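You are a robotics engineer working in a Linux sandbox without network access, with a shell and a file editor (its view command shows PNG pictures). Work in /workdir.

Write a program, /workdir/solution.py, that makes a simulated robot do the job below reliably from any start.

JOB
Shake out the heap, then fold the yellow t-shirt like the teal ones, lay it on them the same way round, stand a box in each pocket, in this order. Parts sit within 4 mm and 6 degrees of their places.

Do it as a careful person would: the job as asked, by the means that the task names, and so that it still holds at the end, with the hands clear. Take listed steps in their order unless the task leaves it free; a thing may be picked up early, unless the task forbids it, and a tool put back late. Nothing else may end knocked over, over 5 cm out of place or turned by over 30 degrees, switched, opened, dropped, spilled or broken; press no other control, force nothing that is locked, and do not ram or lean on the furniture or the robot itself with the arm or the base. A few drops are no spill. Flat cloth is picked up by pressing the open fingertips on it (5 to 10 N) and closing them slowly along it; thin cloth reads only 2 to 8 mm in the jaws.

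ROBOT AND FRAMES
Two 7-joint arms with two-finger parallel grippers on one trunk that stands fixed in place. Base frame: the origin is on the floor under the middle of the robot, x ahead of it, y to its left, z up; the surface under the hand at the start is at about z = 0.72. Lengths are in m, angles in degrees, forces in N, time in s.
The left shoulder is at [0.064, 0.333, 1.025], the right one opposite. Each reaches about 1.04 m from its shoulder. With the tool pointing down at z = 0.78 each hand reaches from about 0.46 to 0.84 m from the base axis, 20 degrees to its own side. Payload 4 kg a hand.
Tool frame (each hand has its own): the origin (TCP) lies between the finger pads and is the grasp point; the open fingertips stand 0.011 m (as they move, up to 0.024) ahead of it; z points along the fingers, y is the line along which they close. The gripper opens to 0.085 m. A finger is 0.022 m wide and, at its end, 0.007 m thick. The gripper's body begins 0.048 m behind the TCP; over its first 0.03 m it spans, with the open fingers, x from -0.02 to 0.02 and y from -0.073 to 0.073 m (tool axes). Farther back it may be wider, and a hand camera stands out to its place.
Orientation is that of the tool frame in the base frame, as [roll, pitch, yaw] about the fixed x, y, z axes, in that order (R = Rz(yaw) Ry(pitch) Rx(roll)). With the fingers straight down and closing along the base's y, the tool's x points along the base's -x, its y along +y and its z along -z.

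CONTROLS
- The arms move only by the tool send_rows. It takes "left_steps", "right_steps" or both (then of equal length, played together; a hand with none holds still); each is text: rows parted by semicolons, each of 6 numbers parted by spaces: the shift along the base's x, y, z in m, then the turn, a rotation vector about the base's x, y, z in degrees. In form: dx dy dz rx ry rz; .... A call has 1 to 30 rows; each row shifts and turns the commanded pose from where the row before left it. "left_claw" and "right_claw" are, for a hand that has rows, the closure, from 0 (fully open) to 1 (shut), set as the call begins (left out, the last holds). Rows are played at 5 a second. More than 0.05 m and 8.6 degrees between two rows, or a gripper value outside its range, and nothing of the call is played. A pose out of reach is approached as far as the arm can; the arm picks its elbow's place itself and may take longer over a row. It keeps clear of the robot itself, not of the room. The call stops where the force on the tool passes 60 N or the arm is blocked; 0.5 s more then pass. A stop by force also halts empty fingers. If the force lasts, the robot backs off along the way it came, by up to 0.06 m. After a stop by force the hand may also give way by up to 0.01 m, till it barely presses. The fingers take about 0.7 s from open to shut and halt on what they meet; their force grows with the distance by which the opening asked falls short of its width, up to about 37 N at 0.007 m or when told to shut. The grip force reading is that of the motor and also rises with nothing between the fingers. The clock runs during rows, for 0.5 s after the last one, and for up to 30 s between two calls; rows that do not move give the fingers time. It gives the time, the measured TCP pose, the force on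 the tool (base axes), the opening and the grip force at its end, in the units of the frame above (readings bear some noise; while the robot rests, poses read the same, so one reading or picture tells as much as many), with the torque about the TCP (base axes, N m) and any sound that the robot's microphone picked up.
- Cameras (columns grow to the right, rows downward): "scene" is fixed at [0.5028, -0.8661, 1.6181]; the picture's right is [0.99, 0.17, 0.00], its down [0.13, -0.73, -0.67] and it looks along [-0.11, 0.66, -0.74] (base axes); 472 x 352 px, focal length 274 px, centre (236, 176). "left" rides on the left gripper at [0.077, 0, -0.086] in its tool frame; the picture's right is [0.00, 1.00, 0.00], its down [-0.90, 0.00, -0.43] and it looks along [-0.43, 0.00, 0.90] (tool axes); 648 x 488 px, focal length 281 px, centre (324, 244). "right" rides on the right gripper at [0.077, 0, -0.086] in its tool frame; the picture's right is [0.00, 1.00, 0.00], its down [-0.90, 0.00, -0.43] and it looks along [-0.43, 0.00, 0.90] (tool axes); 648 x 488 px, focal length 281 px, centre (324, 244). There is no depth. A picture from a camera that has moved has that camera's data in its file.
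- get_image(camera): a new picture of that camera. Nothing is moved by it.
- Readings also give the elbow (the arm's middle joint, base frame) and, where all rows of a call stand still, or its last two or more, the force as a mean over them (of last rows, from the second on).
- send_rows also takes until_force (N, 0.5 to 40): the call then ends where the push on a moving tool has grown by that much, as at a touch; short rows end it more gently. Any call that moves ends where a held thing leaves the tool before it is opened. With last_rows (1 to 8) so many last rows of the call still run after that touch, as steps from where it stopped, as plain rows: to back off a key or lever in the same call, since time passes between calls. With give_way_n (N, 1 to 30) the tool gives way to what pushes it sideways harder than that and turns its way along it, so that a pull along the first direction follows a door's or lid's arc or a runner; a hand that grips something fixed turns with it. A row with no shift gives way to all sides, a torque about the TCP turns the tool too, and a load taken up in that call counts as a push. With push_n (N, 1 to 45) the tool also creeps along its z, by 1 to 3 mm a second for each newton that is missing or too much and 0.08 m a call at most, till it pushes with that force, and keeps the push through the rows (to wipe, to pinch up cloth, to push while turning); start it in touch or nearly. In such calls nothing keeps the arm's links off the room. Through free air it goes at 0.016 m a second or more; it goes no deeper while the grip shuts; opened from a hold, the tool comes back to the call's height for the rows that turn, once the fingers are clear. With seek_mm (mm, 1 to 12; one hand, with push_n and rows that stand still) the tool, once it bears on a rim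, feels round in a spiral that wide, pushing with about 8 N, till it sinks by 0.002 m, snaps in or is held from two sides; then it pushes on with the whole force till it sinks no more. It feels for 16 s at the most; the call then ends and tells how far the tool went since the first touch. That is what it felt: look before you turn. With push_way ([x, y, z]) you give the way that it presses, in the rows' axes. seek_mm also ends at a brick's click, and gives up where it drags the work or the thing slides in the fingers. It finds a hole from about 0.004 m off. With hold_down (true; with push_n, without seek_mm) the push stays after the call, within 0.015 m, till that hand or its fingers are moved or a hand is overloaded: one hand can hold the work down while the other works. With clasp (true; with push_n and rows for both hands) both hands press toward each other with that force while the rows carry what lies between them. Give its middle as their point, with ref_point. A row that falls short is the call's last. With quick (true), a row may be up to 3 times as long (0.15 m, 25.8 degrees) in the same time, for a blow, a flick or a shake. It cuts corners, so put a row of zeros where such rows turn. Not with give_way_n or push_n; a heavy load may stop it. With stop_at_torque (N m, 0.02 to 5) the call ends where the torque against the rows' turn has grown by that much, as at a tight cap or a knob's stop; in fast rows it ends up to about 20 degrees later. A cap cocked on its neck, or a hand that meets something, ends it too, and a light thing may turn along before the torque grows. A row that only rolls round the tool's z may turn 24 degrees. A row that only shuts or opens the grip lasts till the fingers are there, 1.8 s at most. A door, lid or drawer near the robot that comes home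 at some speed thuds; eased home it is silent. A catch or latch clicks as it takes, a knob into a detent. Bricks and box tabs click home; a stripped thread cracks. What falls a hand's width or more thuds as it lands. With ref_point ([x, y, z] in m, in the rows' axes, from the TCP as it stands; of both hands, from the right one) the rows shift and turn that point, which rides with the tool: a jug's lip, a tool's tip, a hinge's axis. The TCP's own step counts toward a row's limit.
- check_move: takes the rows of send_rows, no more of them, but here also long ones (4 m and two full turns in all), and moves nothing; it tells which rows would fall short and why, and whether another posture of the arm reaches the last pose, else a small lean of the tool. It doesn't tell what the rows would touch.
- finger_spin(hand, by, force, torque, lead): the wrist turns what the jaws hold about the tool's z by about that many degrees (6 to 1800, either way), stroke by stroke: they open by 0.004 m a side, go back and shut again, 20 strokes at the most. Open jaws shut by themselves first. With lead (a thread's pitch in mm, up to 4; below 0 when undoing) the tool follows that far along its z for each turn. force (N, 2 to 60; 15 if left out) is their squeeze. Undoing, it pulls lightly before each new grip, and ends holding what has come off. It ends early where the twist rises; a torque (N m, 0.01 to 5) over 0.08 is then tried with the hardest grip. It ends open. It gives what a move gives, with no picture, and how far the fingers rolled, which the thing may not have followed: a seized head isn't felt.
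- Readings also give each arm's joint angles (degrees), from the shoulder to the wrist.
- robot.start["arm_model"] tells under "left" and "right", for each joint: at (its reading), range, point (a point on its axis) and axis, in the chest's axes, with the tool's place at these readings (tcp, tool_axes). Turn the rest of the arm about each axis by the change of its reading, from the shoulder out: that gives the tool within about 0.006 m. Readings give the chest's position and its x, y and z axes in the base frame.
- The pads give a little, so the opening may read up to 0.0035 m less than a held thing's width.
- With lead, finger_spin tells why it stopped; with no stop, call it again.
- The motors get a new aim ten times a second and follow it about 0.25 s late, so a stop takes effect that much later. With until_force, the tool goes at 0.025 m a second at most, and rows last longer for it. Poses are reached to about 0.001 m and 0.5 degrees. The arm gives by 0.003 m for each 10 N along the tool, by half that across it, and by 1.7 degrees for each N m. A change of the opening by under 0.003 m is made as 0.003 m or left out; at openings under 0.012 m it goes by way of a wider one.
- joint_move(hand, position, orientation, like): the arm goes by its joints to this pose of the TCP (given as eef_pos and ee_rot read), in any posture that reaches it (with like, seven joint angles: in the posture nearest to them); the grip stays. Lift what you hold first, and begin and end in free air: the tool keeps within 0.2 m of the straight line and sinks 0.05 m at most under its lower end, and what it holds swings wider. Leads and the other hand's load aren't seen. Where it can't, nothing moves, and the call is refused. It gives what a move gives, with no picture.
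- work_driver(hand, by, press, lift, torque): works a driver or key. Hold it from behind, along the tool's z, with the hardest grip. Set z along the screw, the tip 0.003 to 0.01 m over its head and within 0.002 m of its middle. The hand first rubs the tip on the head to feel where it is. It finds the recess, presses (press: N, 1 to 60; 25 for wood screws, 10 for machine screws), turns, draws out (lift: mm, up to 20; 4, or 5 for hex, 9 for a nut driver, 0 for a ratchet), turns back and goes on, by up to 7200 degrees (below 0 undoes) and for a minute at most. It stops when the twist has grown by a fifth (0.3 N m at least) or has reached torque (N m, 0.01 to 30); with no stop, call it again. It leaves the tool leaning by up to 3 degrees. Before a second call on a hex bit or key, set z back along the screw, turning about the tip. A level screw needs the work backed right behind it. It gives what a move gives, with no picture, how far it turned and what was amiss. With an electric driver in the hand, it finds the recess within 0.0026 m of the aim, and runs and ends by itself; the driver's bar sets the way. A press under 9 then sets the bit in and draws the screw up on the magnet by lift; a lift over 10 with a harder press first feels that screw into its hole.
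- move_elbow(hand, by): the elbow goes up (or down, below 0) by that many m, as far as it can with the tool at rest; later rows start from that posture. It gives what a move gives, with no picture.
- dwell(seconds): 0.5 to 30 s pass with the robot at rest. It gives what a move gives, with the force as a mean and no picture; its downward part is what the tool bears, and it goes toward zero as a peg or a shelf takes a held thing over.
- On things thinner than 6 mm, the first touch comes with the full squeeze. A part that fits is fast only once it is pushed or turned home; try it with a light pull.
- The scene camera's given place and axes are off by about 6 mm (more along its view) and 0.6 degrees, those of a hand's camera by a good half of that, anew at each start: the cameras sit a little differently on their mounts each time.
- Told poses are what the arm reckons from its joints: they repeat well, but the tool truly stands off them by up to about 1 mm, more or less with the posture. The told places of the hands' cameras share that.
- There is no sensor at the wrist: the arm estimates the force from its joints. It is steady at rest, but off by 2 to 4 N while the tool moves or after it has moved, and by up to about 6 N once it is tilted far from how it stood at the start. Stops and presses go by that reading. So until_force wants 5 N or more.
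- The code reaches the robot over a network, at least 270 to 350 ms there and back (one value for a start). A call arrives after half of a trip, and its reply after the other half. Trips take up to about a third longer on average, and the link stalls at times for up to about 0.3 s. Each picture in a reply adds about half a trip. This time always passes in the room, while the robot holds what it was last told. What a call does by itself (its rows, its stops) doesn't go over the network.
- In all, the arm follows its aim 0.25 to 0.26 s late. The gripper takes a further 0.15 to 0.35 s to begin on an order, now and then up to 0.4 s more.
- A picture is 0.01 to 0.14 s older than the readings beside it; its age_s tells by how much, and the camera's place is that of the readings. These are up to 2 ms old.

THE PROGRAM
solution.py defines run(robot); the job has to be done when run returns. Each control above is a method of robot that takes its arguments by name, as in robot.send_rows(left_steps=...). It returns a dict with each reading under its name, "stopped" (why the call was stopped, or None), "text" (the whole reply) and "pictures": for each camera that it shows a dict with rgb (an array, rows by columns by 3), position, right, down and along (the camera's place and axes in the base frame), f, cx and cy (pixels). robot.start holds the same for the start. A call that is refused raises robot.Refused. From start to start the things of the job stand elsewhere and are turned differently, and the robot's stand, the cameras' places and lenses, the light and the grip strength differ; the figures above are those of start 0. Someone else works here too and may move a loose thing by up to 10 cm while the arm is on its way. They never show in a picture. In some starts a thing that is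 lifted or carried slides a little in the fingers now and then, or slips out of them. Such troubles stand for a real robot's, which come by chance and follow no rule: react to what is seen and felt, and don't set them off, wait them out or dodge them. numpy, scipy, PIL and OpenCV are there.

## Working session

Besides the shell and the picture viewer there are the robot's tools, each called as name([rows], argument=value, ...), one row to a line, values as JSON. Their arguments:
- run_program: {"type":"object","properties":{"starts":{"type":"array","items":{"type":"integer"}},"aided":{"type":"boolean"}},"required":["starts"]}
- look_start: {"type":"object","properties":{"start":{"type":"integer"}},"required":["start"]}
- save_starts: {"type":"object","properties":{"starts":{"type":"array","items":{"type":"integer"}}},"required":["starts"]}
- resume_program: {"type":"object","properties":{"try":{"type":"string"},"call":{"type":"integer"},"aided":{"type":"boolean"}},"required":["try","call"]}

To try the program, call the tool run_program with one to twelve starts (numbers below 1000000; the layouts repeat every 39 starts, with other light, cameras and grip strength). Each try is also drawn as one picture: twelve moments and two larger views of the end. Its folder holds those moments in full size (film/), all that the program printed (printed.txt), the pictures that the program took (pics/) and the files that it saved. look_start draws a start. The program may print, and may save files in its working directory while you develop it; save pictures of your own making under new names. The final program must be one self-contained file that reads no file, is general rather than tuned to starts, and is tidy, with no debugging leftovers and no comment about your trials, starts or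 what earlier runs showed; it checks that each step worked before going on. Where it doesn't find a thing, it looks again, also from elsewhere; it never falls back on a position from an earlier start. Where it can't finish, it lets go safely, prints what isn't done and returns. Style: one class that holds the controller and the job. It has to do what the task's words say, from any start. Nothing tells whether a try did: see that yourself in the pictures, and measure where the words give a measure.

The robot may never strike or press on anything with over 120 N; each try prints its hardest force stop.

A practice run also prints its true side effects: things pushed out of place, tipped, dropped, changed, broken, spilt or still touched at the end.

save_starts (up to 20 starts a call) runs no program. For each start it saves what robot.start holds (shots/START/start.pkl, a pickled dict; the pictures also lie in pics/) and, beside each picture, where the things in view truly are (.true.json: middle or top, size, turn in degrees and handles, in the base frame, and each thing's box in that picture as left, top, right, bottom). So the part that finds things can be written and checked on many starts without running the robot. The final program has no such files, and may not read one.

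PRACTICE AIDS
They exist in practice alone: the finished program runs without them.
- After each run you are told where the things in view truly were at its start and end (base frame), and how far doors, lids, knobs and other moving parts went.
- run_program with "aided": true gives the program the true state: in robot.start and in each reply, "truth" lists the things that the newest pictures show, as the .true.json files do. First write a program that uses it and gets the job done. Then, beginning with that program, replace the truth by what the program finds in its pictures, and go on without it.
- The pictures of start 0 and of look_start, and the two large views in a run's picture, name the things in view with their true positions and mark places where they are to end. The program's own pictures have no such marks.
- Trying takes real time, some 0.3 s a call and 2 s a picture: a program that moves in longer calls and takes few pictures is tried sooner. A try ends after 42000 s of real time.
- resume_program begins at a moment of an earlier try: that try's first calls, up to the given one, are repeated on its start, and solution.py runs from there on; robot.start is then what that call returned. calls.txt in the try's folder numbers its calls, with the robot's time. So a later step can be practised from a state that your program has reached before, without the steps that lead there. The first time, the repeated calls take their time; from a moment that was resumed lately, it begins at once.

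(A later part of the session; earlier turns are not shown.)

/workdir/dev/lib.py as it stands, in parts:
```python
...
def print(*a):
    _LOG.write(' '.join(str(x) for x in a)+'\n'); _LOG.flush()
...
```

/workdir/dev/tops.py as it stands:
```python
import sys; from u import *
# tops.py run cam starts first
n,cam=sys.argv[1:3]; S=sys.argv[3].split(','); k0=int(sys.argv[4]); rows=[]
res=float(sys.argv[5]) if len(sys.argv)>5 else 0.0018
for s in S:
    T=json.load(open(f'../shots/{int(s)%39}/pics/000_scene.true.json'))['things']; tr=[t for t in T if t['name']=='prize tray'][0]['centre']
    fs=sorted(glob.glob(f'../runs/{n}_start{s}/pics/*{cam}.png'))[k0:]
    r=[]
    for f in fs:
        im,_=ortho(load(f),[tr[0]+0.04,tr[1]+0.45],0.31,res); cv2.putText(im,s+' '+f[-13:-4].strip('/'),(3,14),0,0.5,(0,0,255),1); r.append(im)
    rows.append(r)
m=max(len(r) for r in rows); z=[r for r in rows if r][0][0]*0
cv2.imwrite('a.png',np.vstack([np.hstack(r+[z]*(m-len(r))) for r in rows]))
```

View /workdir/dev/a.png

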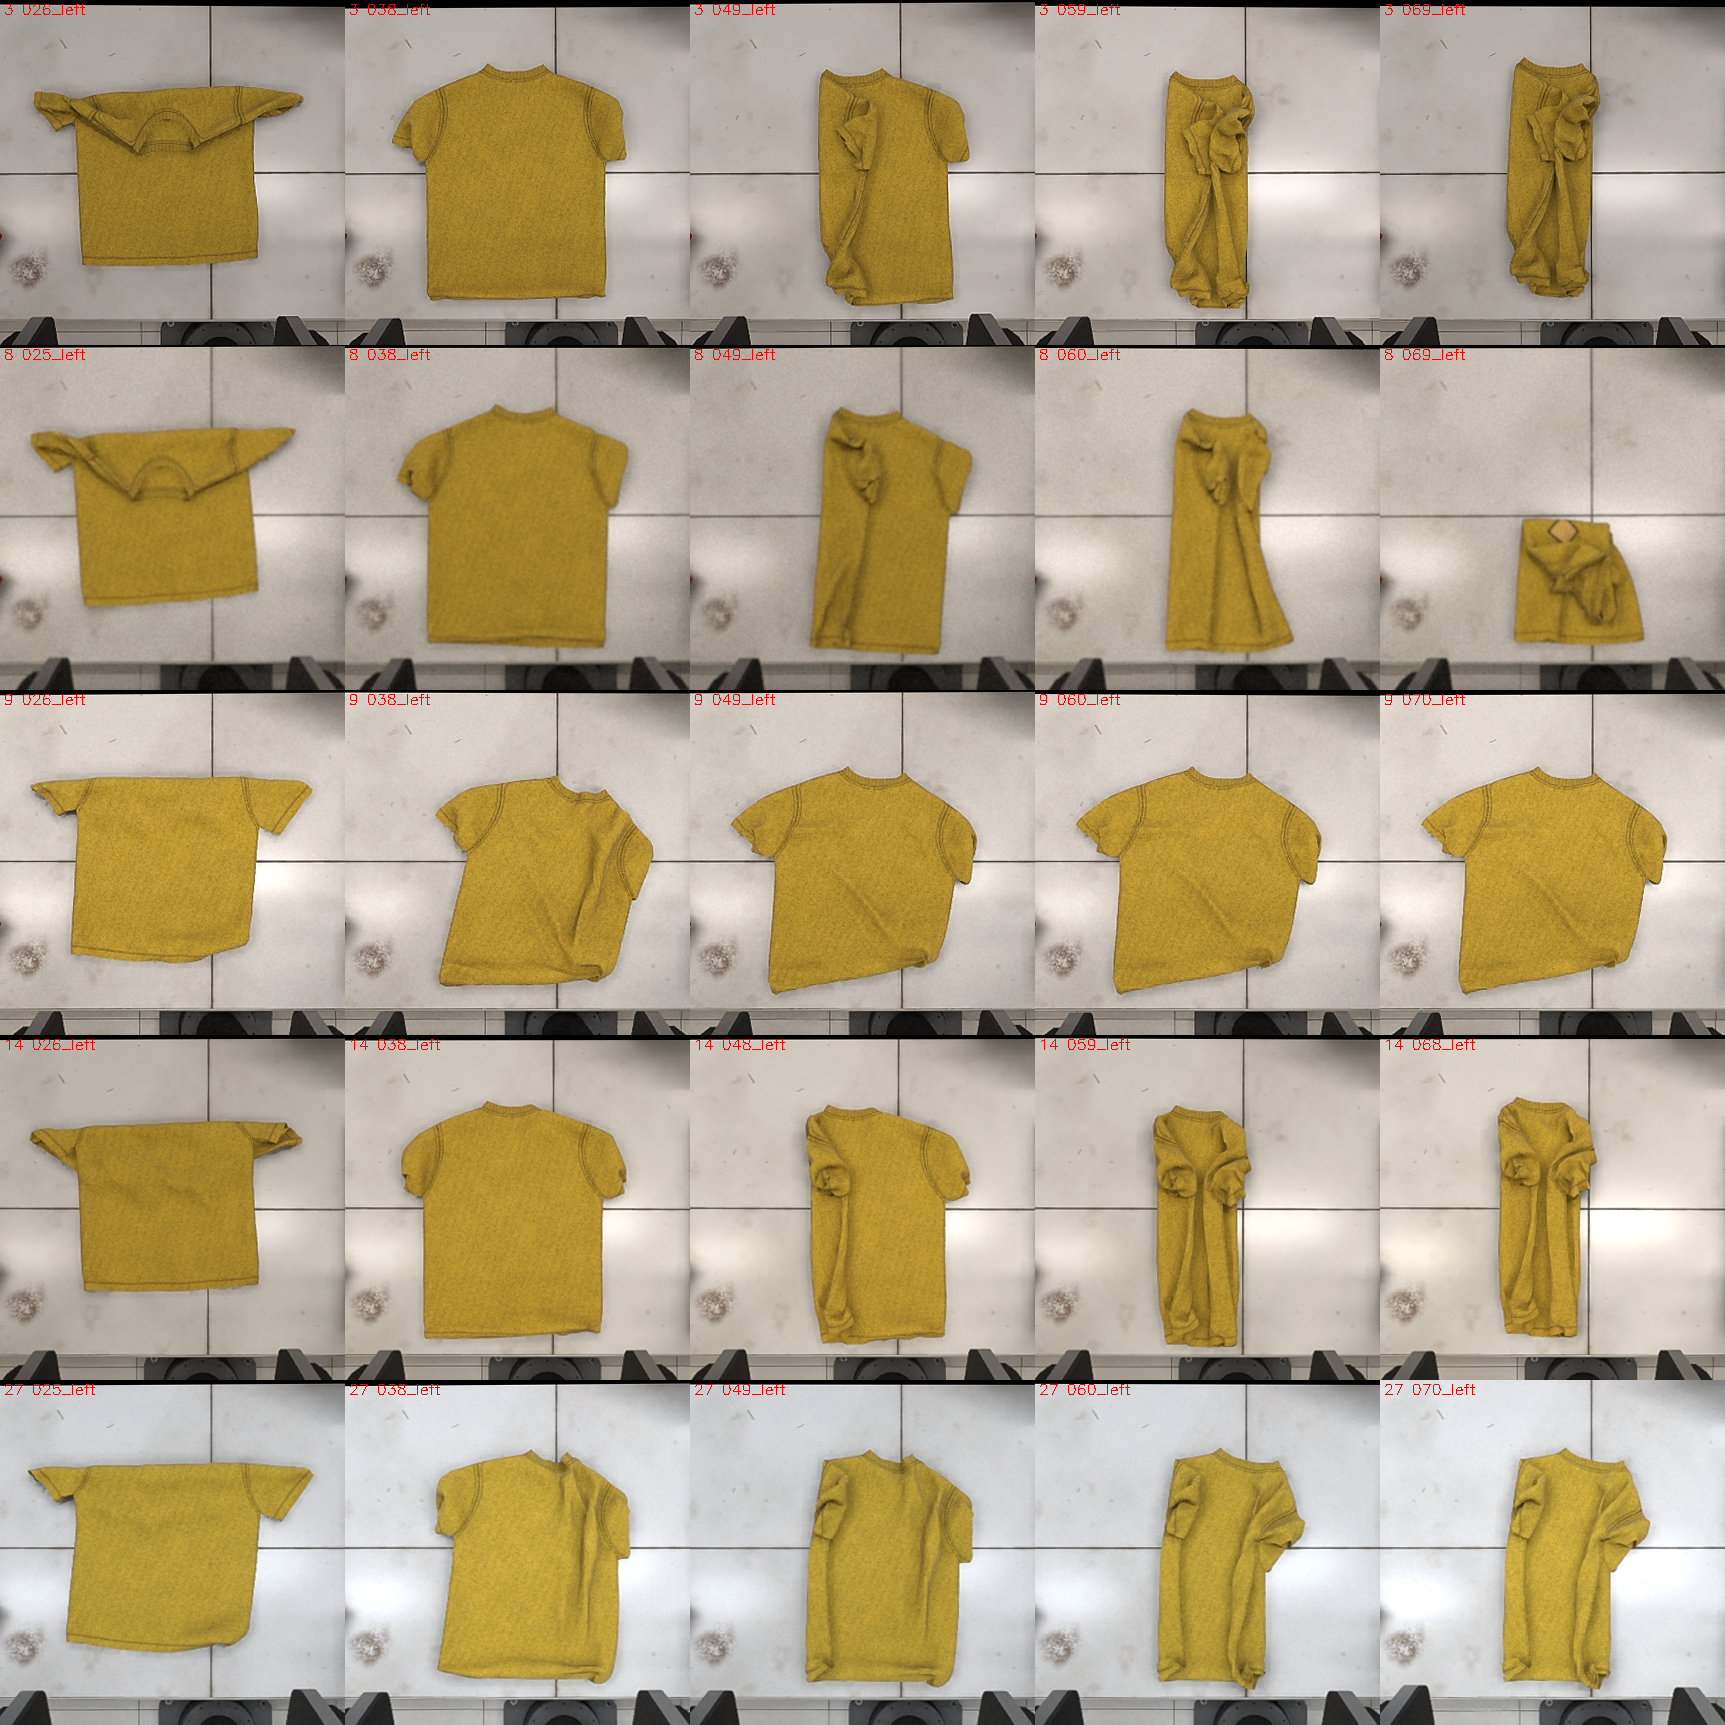

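```bash
cd /workdir/dev; python3 tops.py 008 left 28,38,25,0,35 1; for s in 3 9 14 25; do echo == $s; grep -A2 -E "^(press|shut|half)" ../runs/008_start$s/log.txt | python3 -c "
import sys,re
out=''
for l in sys.stdin:
    if l.startswith('--'): continue
    if not l.startswith(' '): out+='\n'+l.strip()[:60]
    else:
        m=re.match(r'\s+(\w)\w+ \[(.*?)\] \[.*?\] F \[.*?, .*?, (.*?)\] gap (\S+) (\S+)',l); out+=' | %s %s Fz %s gap %s %s'%m.groups()
print(out)"; done
```

```text
== 3

press t=19.6 real=20 stop None | l 0.8505, 0.5867, 0.7475 Fz 5.2 gap 0.0347 0.0 | r 0.4201, -0.2998, 1.0999 Fz 1.1 gap 0.0851 0.0
shut t=25.4 real=108 stop None | l 0.8503, 0.5871, 0.7485 Fz 5.2 gap 0.0056 4.5 | r 0.42, -0.3, 1.0999 Fz 0.7 gap 0.0851 0.0
press t=42.7 real=307 stop None | l 0.5392, 0.4096, 0.7693 Fz 1.6 gap 0.0056 4.5 | r 0.5784, -0.0205, 0.7461 Fz 5.0 gap 0.0357 0.8
shut t=44.3 real=330 stop None | l 0.5392, 0.4096, 0.7693 Fz 1.6 gap 0.0056 4.5 | r 0.5795, -0.0207, 0.7471 Fz 5.0 gap 0.0038 29.6
press t=65.0 real=463 stop None | l 0.4022, 0.3114, 0.745 Fz 8.1 gap 0.0347 0.5 | r 0.4127, 0.0373, 0.7455 Fz 5.3 gap 0.0357 0.7
shut t=70.8 real=529 stop None | l 0.4034, 0.3114, 0.7461 Fz 10.2 gap 0.0063 4.1 | r 0.4131, 0.0376, 0.7466 Fz 7.2 gap 0.0046 6.3
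press t=93.7 real=637 stop None | l 0.5949, 0.3667, 0.7462 Fz 3.1 gap 0.0353 1.0 | r 0.3475, 0.3167, 0.7456 Fz 3.8 gap 0.0357 0.3
shut t=99.5 real=705 stop None | l 0.5953, 0.3662, 0.7469 Fz 4.7 gap 0.0024 30.0 | r 0.347, 0.3166, 0.7468 Fz 5.5 gap 0.0053 3.5
press t=114.1 real=789 stop None | l 0.3535, 0.0252, 0.746 Fz 7.5 gap 0.0357 1.0 | r 0.5914, 0.0145, 0.748 Fz 7.6 gap 0.0357 0.5
shut t=116.9 real=836 stop None | l 0.354, 0.0244, 0.747 Fz 9.9 gap 0.0038 30.1 | r 0.5914, 0.0151, 0.7493 Fz 9.7 gap 0.0035 29.5
press t=132.2 real=1002 stop None | l 0.7393, 0.2399, 0.7444 Fz 3.2 gap 0.05 0.7 | r 0.734, 0.1148, 0.7532 Fz -1.3 gap 0.0504 0.1
shut t=134.1 real=1020 stop None | l 0.7394, 0.2389, 0.7468 Fz 5.9 gap 0.0 23.7 | r 0.7344, 0.1148, 0.7533 Fz -0.8 gap 0.0 15.4
half t=138.3 real=1032 stop None | l 0.3789, 0.2318, 0.8585 Fz 0.9 gap 0.0 23.8 | r 0.3619, 0.1113, 0.8431 Fz -1.1 gap 0.0 15.7
== 9

press t=20.2 real=20 stop None | l 0.808, 0.6101, 0.7474 Fz 2.7 gap 0.0353 0.1 | r 0.4199, -0.3, 1.1001 Fz -0.1 gap 0.0851 0.0
shut t=23.0 real=58 stop None | l 0.8084, 0.6099, 0.7485 Fz 4.1 gap 0.0043 32.1 | r 0.4199, -0.3001, 1.1001 Fz -0.4 gap 0.0851 0.0
press t=41.8 real=290 stop None | l 0.4909, 0.4096, 0.7694 Fz 0.6 gap 0.004 31.7 | r 0.5105, -0.0362, 0.7454 Fz 4.4 gap 0.0347 0.1
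shut t=43.5 real=310 stop None | l 0.491, 0.4095, 0.7695 Fz 0.6 gap 0.004 32.1 | r 0.5105, -0.0359, 0.7463 Fz 4.5 gap 0.0029 32.1
press t=64.5 real=425 stop None | l 0.3519, 0.3311, 0.7451 Fz 7.3 gap 0.036 0.9 | r 0.3949, 0.0917, 0.7462 Fz 8.3 gap 0.0356 1.5
shut t=70.3 real=494 stop None | l 0.3518, 0.3316, 0.7468 Fz 9.1 gap 0.0059 3.4 | r 0.3953, 0.0926, 0.7474 Fz 6.7 gap 0.0032 8.8
press t=92.4 real=614 stop None | l 0.5671, 0.2891, 0.7475 Fz 5.0 gap 0.0356 0.3 | r 0.3048, 0.3234, 0.7448 Fz 1.6 gap 0.0353 0.1
shut t=94.0 real=631 stop None | l 0.5685, 0.2892, 0.7484 Fz 6.0 gap 0.0036 31.8 | r 0.3046, 0.3234, 0.7452 Fz 2.0 gap 0.0 24.2
press t=113.0 real=733 stop None | l 0.3588, 0.0314, 0.8413 Fz -1.9 gap 0.0347 0.0 | r 0.4478, -0.0271, 0.8272 Fz 1.3 gap 0.0347 0.1
shut t=114.6 real=734 stop None | l 0.3593, 0.0318, 0.841 Fz -1.4 gap 0.0 25.6 | r 0.4478, -0.027, 0.8271 Fz 1.5 gap 0.0 25.8
press t=133.6 real=747 stop None | l 0.7037, 0.3106, 0.7437 Fz 0.3 gap 0.0504 0.1 | r 0.7177, 0.1867, 0.7552 Fz 0.6 gap 0.05 0.0
shut t=135.4 real=748 stop None | l 0.7035, 0.3107, 0.7437 Fz 2.3 gap 0.0 25.6 | r 0.7176, 0.1868, 0.7555 Fz 0.7 gap 0.0 22.5
half t=141.6 real=753 stop None | l 0.3611, 0.2459, 0.8718 Fz -0.4 gap 0.0 24.7 | r 0.3531, 0.1225, 0.842 Fz 0.1 gap 0.0 22.8
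== 14

press t=20.3 real=32 stop None | l 0.8356, 0.5753, 0.7465 Fz -1.3 gap 0.0365 0.3 | r 0.4196, -0.2997, 1.0998 Fz 1.6 gap 0.0851 0.0
shut t=26.7 real=129 stop None | l 0.8396, 0.5746, 0.7469 Fz 7.1 gap 0.0051 3.7 | r 0.4193, -0.2998, 1.0998 Fz 1.7 gap 0.0851 0.1
press t=45.6 real=351 stop None | l 0.5395, 0.3582, 0.7696 Fz -1.6 gap 0.0032 39.1 | r 0.5114, -0.0261, 0.7458 Fz 4.0 gap 0.0355 0.5
shut t=49.3 real=400 stop None | l 0.5394, 0.3582, 0.7696 Fz -1.2 gap 0.0032 38.1 | r 0.5128, -0.026, 0.7464 Fz 6.8 gap 0.0024 37.7
press t=70.9 real=519 stop None | l 0.4178, 0.2542, 0.7444 Fz 5.5 gap 0.0352 0.4 | r 0.4312, -0.0193, 0.7459 Fz 3.4 gap 0.0352 0.1
shut t=77.3 real=594 stop None | l 0.4185, 0.2535, 0.7459 Fz 7.9 gap 0.0032 39.0 | r 0.4325, -0.0183, 0.747 Fz 6.3 gap 0.0072 3.8
press t=99.2 real=719 stop None | l 0.5896, 0.2942, 0.7476 Fz 6.8 gap 0.036 1.0 | r 0.3402, 0.2688, 0.7466 Fz 2.7 gap 0.0347 0.2
shut t=105.6 real=820 stop None | l 0.5892, 0.2935, 0.7496 Fz 6.8 gap 0.004 38.7 | r 0.3416, 0.2699, 0.7472 Fz 6.6 gap 0.004 4.1
press t=122.5 real=936 stop None | l 0.3513, -0.0217, 0.7458 Fz 7.2 gap 0.0355 0.4 | r 0.5963, -0.0253, 0.747 Fz 5.5 gap 0.0352 0.8
shut t=128.9 real=1036 stop None | l 0.3529, -0.0225, 0.7468 Fz 6.9 gap 0.004 14.6 | r 0.5966, -0.0249, 0.7485 Fz 7.0 gap 0.0067 6.7
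press t=143.8 real=1117 stop None | l 0.7184, 0.2111, 0.7439 Fz 1.7 gap 0.0504 0.9 | r 0.7228, 0.0527, 0.7455 Fz -0.5 gap 0.0499 0.0
shut t=146.6 real=1133 stop None | l 0.7196, 0.2105, 0.7465 Fz 7.0 gap 0.0 31.3 | r 0.7232, 0.0526, 0.7472 Fz 7.3 gap 0.0 30.6
half t=151.2 real=1144 stop None | l 0.3725, 0.2015, 0.8383 Fz -1.4 gap 0.0 31.5 | r 0.3717, 0.0488, 0.8321 Fz 1.0 gap 0.0 31.0
== 25

press t=20.4 real=29 stop None | l 0.8461, 0.5351, 0.7474 Fz 2.7 gap 0.0347 0.3 | r 0.4204, -0.3002, 1.0999 Fz 0.7 gap 0.0851 0.0
shut t=23.3 real=72 stop None | l 0.8458, 0.5359, 0.7486 Fz 5.7 gap 0.004 37.6 | r 0.4204, -0.3002, 1.0999 Fz 0.7 gap 0.0851 0.0
press t=41.4 real=303 stop None | l 0.5395, 0.3596, 0.77 Fz -1.8 gap 0.0036 37.9 | r 0.5074, -0.0778, 0.7454 Fz 4.4 gap 0.0356 0.1
shut t=43.7 real=334 stop None | l 0.5394, 0.3597, 0.7701 Fz -1.7 gap 0.0036 37.9 | r 0.5072, -0.0774, 0.7462 Fz 7.1 gap 0.0029 38.1
press t=64.9 real=459 stop None | l 0.4039, 0.277, 0.7453 Fz 3.3 gap 0.0353 0.2 | r 0.3867, 0.0319, 0.7451 Fz 5.2 gap 0.0356 0.4
shut t=71.3 real=529 stop None | l 0.4045, 0.2767, 0.7463 Fz 2.7 gap 0.0052 4.6 | r 0.3881, 0.0315, 0.746 Fz 8.2 gap 0.004 37.7
press t=93.4 real=655 stop None | l 0.6002, 0.2664, 0.7464 Fz 7.2 gap 0.0356 1.4 | r 0.3476, 0.2696, 0.7451 Fz 3.3 gap 0.0356 0.3
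shut t=99.8 real=738 stop None | l 0.6015, 0.2676, 0.7477 Fz 7.9 gap 0.0049 4.8 | r 0.3482, 0.2701, 0.746 Fz 4.1 gap 0.0023 38.1
press t=113.8 real=828 stop None | l 0.345, -0.0286, 0.7453 Fz 1.9 gap 0.0353 0.2 | r 0.59, -0.0174, 0.747 Fz 6.7 gap 0.0347 0.6
shut t=120.2 real=923 stop None | l 0.3462, -0.0287, 0.7461 Fz 4.7 gap 0.0023 38.1 | r 0.5903, -0.0174, 0.7481 Fz 8.1 gap 0.0065 13.7
press t=136.4 real=1031 stop None | l 0.739, 0.1828, 0.7448 Fz 3.7 gap 0.0504 1.3 | r 0.7354, 0.0516, 0.7514 Fz 0.9 gap 0.05 0.1
shut t=138.8 real=1051 stop None | l 0.7395, 0.1823, 0.7475 Fz 4.5 gap 0.0 30.8 | r 0.7355, 0.0515, 0.7534 Fz 4.1 gap 0.0 29.2
half t=144.6 real=1065 stop None | l 0.3586, 0.1722, 0.8394 Fz -2.1 gap 0.0 30.5 | r 0.333, 0.0634, 0.805 Fz 1.3 gap 0.0 28.5
```

View /workdir/dev/a.png

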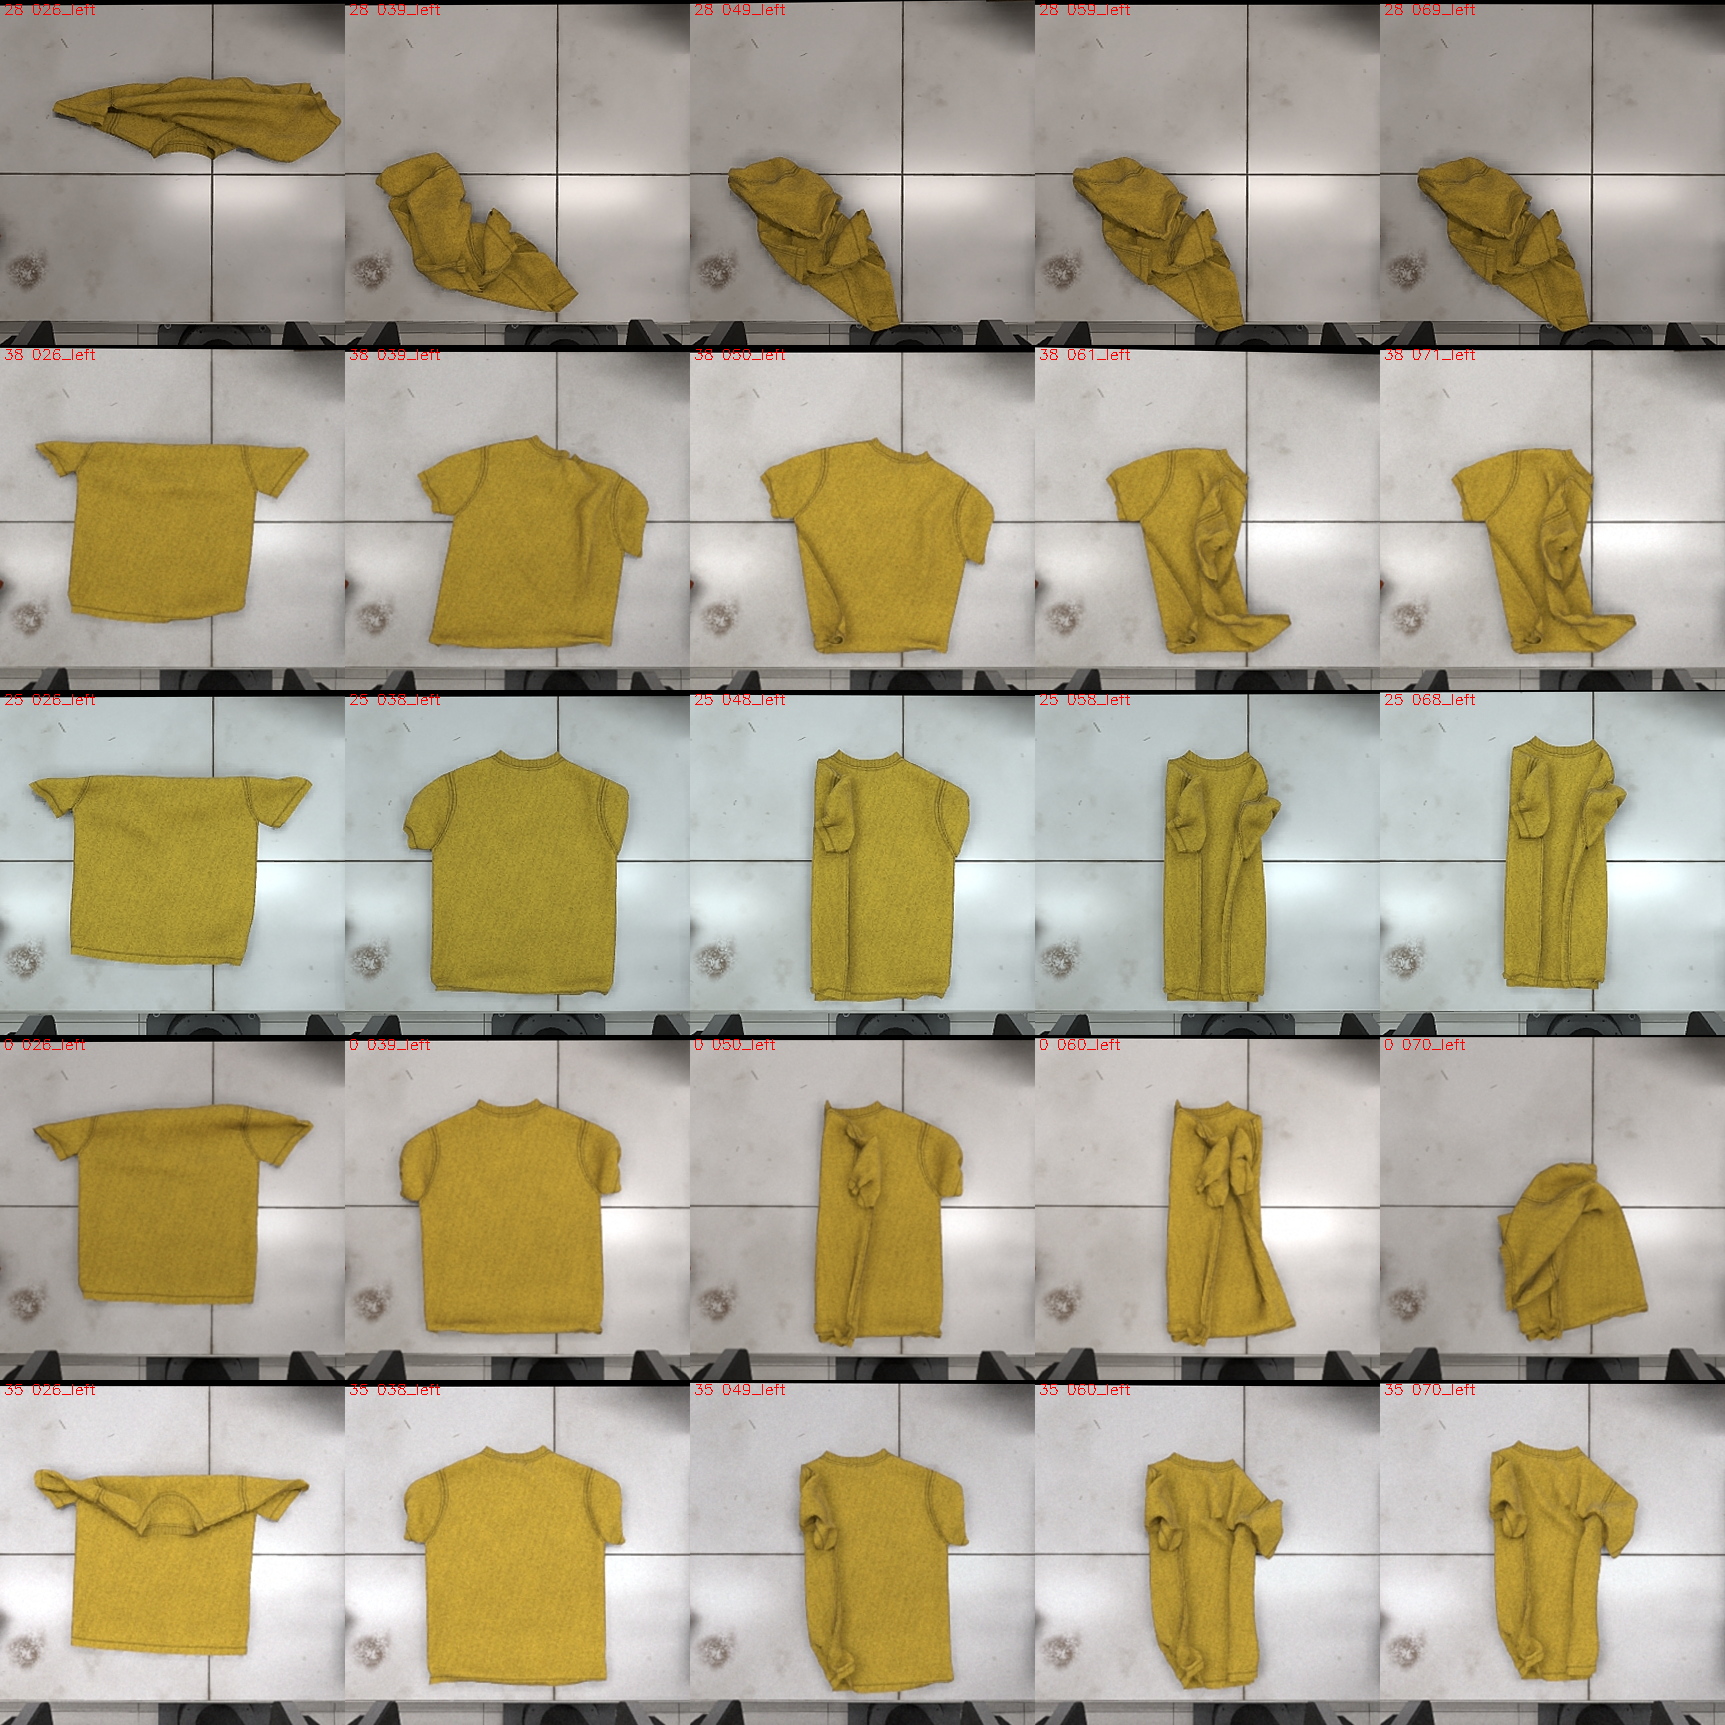

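```bash
cd /workdir; ls; ls dev runs | head -120; cat dev/lib.py
```

```text
__pycache__
dev
pics
runs
shots
solution.py
start0
dev:
a.png
e1.py
e2.py
e3.py
e4.py
lib.py
m_left_0.png
m_left_12.png
m_left_24.png
m_left_36.png
m_right_0.png
m_right_12.png
m_right_24.png
m_right_36.png
m_scene_0.png
m_scene_12.png
m_scene_24.png
m_scene_36.png
mk.sh
mont.py
ortho.py
rel.py
sheet.py
tops.py
u.py

runs:
002_start1
004_start3
005_start3
006_start13
006_start3
006_start8
007_start14
007_start27
007_start28
007_start3
007_start38
007_start8
007_start9
008_start0
008_start14
008_start25
008_start27
008_start28
008_start3
008_start35
008_start38
008_start8
008_start9
import numpy as np, cv2, time
from scipy.spatial.transform import Rotation as Rot
TABLE=0.72
def rz(a): return Rot.from_euler('z',a,degrees=True).as_matrix()
def ry(a): return Rot.from_euler('y',a,degrees=True).as_matrix()
def rx(a): return Rot.from_euler('x',a,degrees=True).as_matrix()
DOWN=np.diag([-1.,1,-1])
def down(yaw=0,lean=0,toward=None):
    """fingers down, turned by yaw, tips leaning by lean toward the azimuth toward"""
    if toward is None: toward=yaw
    ax=np.array([np.sin(np.radians(toward)),-np.cos(np.radians(toward)),0])
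    return Rot.from_rotvec(ax*np.radians(lean)).as_matrix()@rz(yaw)@DOWN
class B:
    def __init__(s,robot):
        s.r=robot; s.last=robot.start; s.t0=time.time(); s.st={}
        s.take(robot.start)
    def take(s,o):
        s.last=o
        for k,v in o.items():
            if k!='pictures': s.st[k]=v
        return o
    def pos(s,h): return np.array(s.st[h+'_eef_pos'],float)
    def rot(s,h): return Rot.from_euler('xyz',s.st[h+'_ee_rot'],degrees=True).as_matrix()
    def show(s,tag=''):
        o=s.st
        print(tag,'t=%.1f real=%.0f'%(o['time'],time.time()-s.t0),'stop',o.get('stopped'))
        for h in('left','right'):
            print('   ',h,o[h+'_eef_pos'],o[h+'_ee_rot'],'F',o[h+'_wrist_force'],'gap',o[h+'_finger_gap'],o[h+'_grip_force'],'j',o[h+'_joint angles'])
    def truth(s,name='yellow t-shirt'):
        return [t for t in (s.st.get('truth') or []) if t['name']==name]
    def path(s,paths,claw=None,**kw):
        """paths: hand -> list of (pos,R), one for each row"""
        n=max(len(p) for p in paths.values())
        rows={}
        for h,pts in paths.items():
            p,R=s.pos(h),s.rot(h); rr=[]
            for q,Q in list(pts)+[pts[-1]]*(n-len(pts)):
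                q=np.array(q,float)
                rr.append(' '.join('%.5f'%v for v in np.r_[q-p,Rot.from_matrix(Q@R.T).as_rotvec(degrees=True)]))
                p,R=q,Q
            rows[h]=rr
        for i in range(0,n,30):
            a={h+'_steps':';'.join(rr[i:i+30]) for h,rr in rows.items()}
            for h,c in (claw or {}).items(): a[h+'_claw']=c
            o=s.take(s.r.send_rows(**a,**kw))
            if o['stopped']: break
        return o
    def lines(s,ways,step=0.045,turn=8.0):
        """ways: hand -> list of waypoints (pos,R or None); same count for each hand"""
        cur={h:(s.pos(h),s.rot(h)) for h in ways}; out={h:[] for h in ways}
        for k in range(len(next(iter(ways.values())))):
            n=1; seg={}
            for h in ways:
                p,R=cur[h]; q,Q=ways[h][k]
                q=p if q is None else np.array(q,float); Q=R if Q is None else Q
                w=Rot.from_matrix(Q@R.T).as_rotvec()
                n=max(n,int(np.ceil(np.linalg.norm(q-p)/step)),int(np.ceil(np.degrees(np.linalg.norm(w))/turn)))
                seg[h]=(p,R,q,w); cur[h]=(q,Q)
            for h,(p,R,q,w) in seg.items():
                out[h]+=[(p+(q-p)*i/n,Rot.from_rotvec(w*i/n).as_matrix()@R) for i in range(1,n+1)]
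        return out
    def go(s,step=0.045,turn=8.0,claw=None,opts={},**ways):
        ways={h:(w if isinstance(w,list) else [w]) for h,w in ways.items()}
        return s.path(s.lines(ways,step,turn),claw,**opts)
    def grip(s,n=1,opts={},**claw):
        a={}
        for h,c in claw.items(): a[h+'_steps']=';'.join(['0 0 0 0 0 0']*n); a[h+'_claw']=c
        return s.take(s.r.send_rows(**a,**opts))
    def pic(s,cam):
        o=s.r.get_image(camera=cam)
        if 'truth' in o: s.st['truth']=o['truth']
        return o['pictures'][cam]
SH={'left':np.array([0.062,0.332,1.025]),'right':np.array([0.062,-0.332,1.025])}
def azim(h,p): return np.degrees(np.arctan2(p[1]-SH[h][1],p[0]-SH[h][0]))
def reach(h,p,R):
    """wrist distance, wrist bend, wrist roll for the elbow-up posture"""
    W=np.array(p)-0.3095*R[:,2]; v=W-SH[h]; d=np.linalg.norm(v); u=v/d
    a,b=0.4208,0.3143
    up=np.array([0,0,1.])-u*u[2]; up/=np.linalg.norm(up)
    dd=min(d,a+b-1e-4); c=(a*a+dd*dd-b*b)/(2*dd)
    E=SH[h]+u*c+up*np.sqrt(max(a*a-c*c,0)); f=(W-E)/np.linalg.norm(W-E)
    bend=np.degrees(np.arccos(np.clip(f@R[:,2],-1,1)))
    n=f-R[:,2]*(f@R[:,2]); n/=np.linalg.norm(n)+1e-9
    roll=np.degrees(np.arctan2(np.cross(n,R[:,0])@R[:,2],n@R[:,0]))
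    return d,bend,roll
def easy(h,p,yaw,lean0=0):
    """the least outward lean that reaches p"""
    for lean in range(lean0,100,2):
        R=down(yaw,lean,azim(h,p)); d,bend,roll=reach(h,p,R)
        if d<0.70 and bend<105: return R
    return R
def jm(s,h,p,R):
    az=azim(h,np.array(p)-0.3095*R[:,2]); d,bend,roll=reach(h,p,R); sg=1 if h=='left' else -1
    like=[-sg*az,35,0,80,0,bend,sg*roll]
    return s.take(s.r.joint_move(hand=h,position=[float(v) for v in p],orientation=Rot.from_matrix(R).as_euler('xyz',degrees=True).tolist(),like=[float(v) for v in like]))
B.jm=jm
def unit(a): return np.array([np.cos(np.radians(a)),np.sin(np.radians(a)),0.])
def ang(v): return np.degrees(np.arctan2(v[1],v[0]))
def claw(w): return float(np.clip(1-w/0.085,0,1))
def pinch(s,h,p,R,w=0.05,hi=0.08):
    p=np.array([p[0],p[1],TABLE]); z=R[:,2]
    tip=p-z*0.02
    s.go(claw={h:claw(w)},**{h:[(tip+[0,0,hi],R),(tip+[0,0,0.018],R)]})
    s.go(step=0.005,opts=dict(until_force=5),**{h:(tip-[0,0,0.006],R)}); s.show('touch')
    s.grip(5,opts=dict(push_n=7),**{h:1}); s.show('shut')
B.pinch=pinch

KEYS={(-0.047, 0.536): 0, (0.01, 0.445): 1, (0.2, 0.506): 2, (0.042, 0.401): 3, (0.012, 0.524): 4, (0.072, 0.533): 5, (-0.071, 0.522): 6, (-0.01, 0.455): 7, (0.005, 0.472): 8, (0.039, 0.489): 9, (0.009, 0.47): 10, (0.063, 0.451): 11, (0.074, 0.523): 12, (0.065, 0.47): 13, (-0.041, 0.434): 14, (0.039, 0.44): 15, (-0.017, 0.471): 16, (0.019, 0.491): 17, (-0.008, 0.472): 18, (0.05, 0.449): 19, (0.041, 0.488): 20, (-0.079, 0.208): 21, (-0.003, 0.499): 22, (0.087, 0.497): 23, (0.002, 0.47): 24, (0.026, 0.421): 25, (-0.032, 0.334): 26, (0.015, 0.464): 27, (0.08, 0.499): 28, (0.066, 0.458): 29, (-0.003, 0.545): 30, (-0.051, 0.468): 31, (0.115, 0.452): 32, (0.021, 0.519): 33, (0.071, 0.527): 34, (0.058, 0.494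): 35, (0.021, 0.497): 36, (-0.029, 0.523): 37, (0.0, 0.448): 38}
def which(b): return min(KEYS.items(),key=lambda kv:abs(kv[0][0]-b.st['left_eef_pos'][1])+abs(kv[0][1]-b.st['right_eef_pos'][0]))[1]
_LOG=open('log.txt','w')
def print(*a):
    _LOG.write(' '.join(str(x) for x in a)+'\n'); _LOG.flush()
def tt(b):
    T=b.truth()
    if T: print('   truth',T[0]['own_corners'],'neck',T[0]['neck'],'open',T[0]['lies_open'],'top',T[0]['top_z'])
    return T[0] if T else None
def E(h,p,yaw,lean0=0): return (np.array(p,float),easy(h,p,yaw,lean0))
def view(h,c,dist=0.58,tilt=12,az=0):
    R=down(az+180,tilt+10,az); d=R@np.array([-np.sin(np.radians(10)),0,np.cos(np.radians(10))])
    return np.array([c[0],c[1],TABLE])-dist*d-R@np.array([0.077,0,-0.086]),R
def lowest(R,w):
    """height of the TCP over the lowest fingertip corner"""
    tip=0.0235-0.0125*(w/0.085)**2.6
    return -R[2,2]*tip+abs(R[2,0])*0.011+abs(R[2,1])*(w/2+0.004)
def pinch2(s,G,w=0.035,t=0.0015,mode=0,hi=0.05,via=None):
    """G: hand -> (xy,R)"""
    P={}
    for h,(p,R) in G.items():
        q=np.array([p[0],p[1],0.])-R[:,2]*0.022; q[2]=TABLE+t+lowest(R,w); P[h]=q
    s.go(claw={h:claw(w) for h in G},**{h:(via[h] if via else [])+[(P[h]+[0,0,hi],G[h][1]),(P[h]+[0,0,0.008],G[h][1]),(P[h]+[0,0,0.002],G[h][1]),(P[h],G[h][1])] for h in G}); s.show('press')
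    if mode==0: s.grip(1,**{h:1 for h in G})
    if mode==1: s.grip(4,opts=dict(push_n=7,push_way=[0,0,-1]),**{h:1 for h in G})
    if mode==2: s.grip(4,**{h:1 for h in G})
    s.show('shut')
B.pinch2=pinch2
def gob(s,W,**k): return s.go(**{h:[w[h] for w in W] for h in W[0]},**k)
B.gob=gob
def feas(h,p,R,dmax=0.71):
    for lean in range(0,70,2):
        az=azim(h,p); Q=Rot.from_rotvec(np.array([np.sin(np.radians(az)),-np.cos(np.radians(az)),0])*np.radians(lean)).as_matrix()@R
        d,bend,roll=reach(h,p,Q)
        if d<dmax and bend<108: break
    return np.array(p,float),Q
def level(h,p,yaw,lean=0):
    """closing axis level; lean only about it"""
    for k in range(0,70,2):
        for l in (lean+k,lean-k):
            R=down(yaw,l,yaw); d,bend,roll=reach(h,[p[0],p[1],TABLE+0.025],R)
            if d<0.715 and bend<108 and abs(l)<60: return R
    return feas(h,[p[0],p[1],TABLE+0.025],down(yaw,lean,yaw))[1]
```

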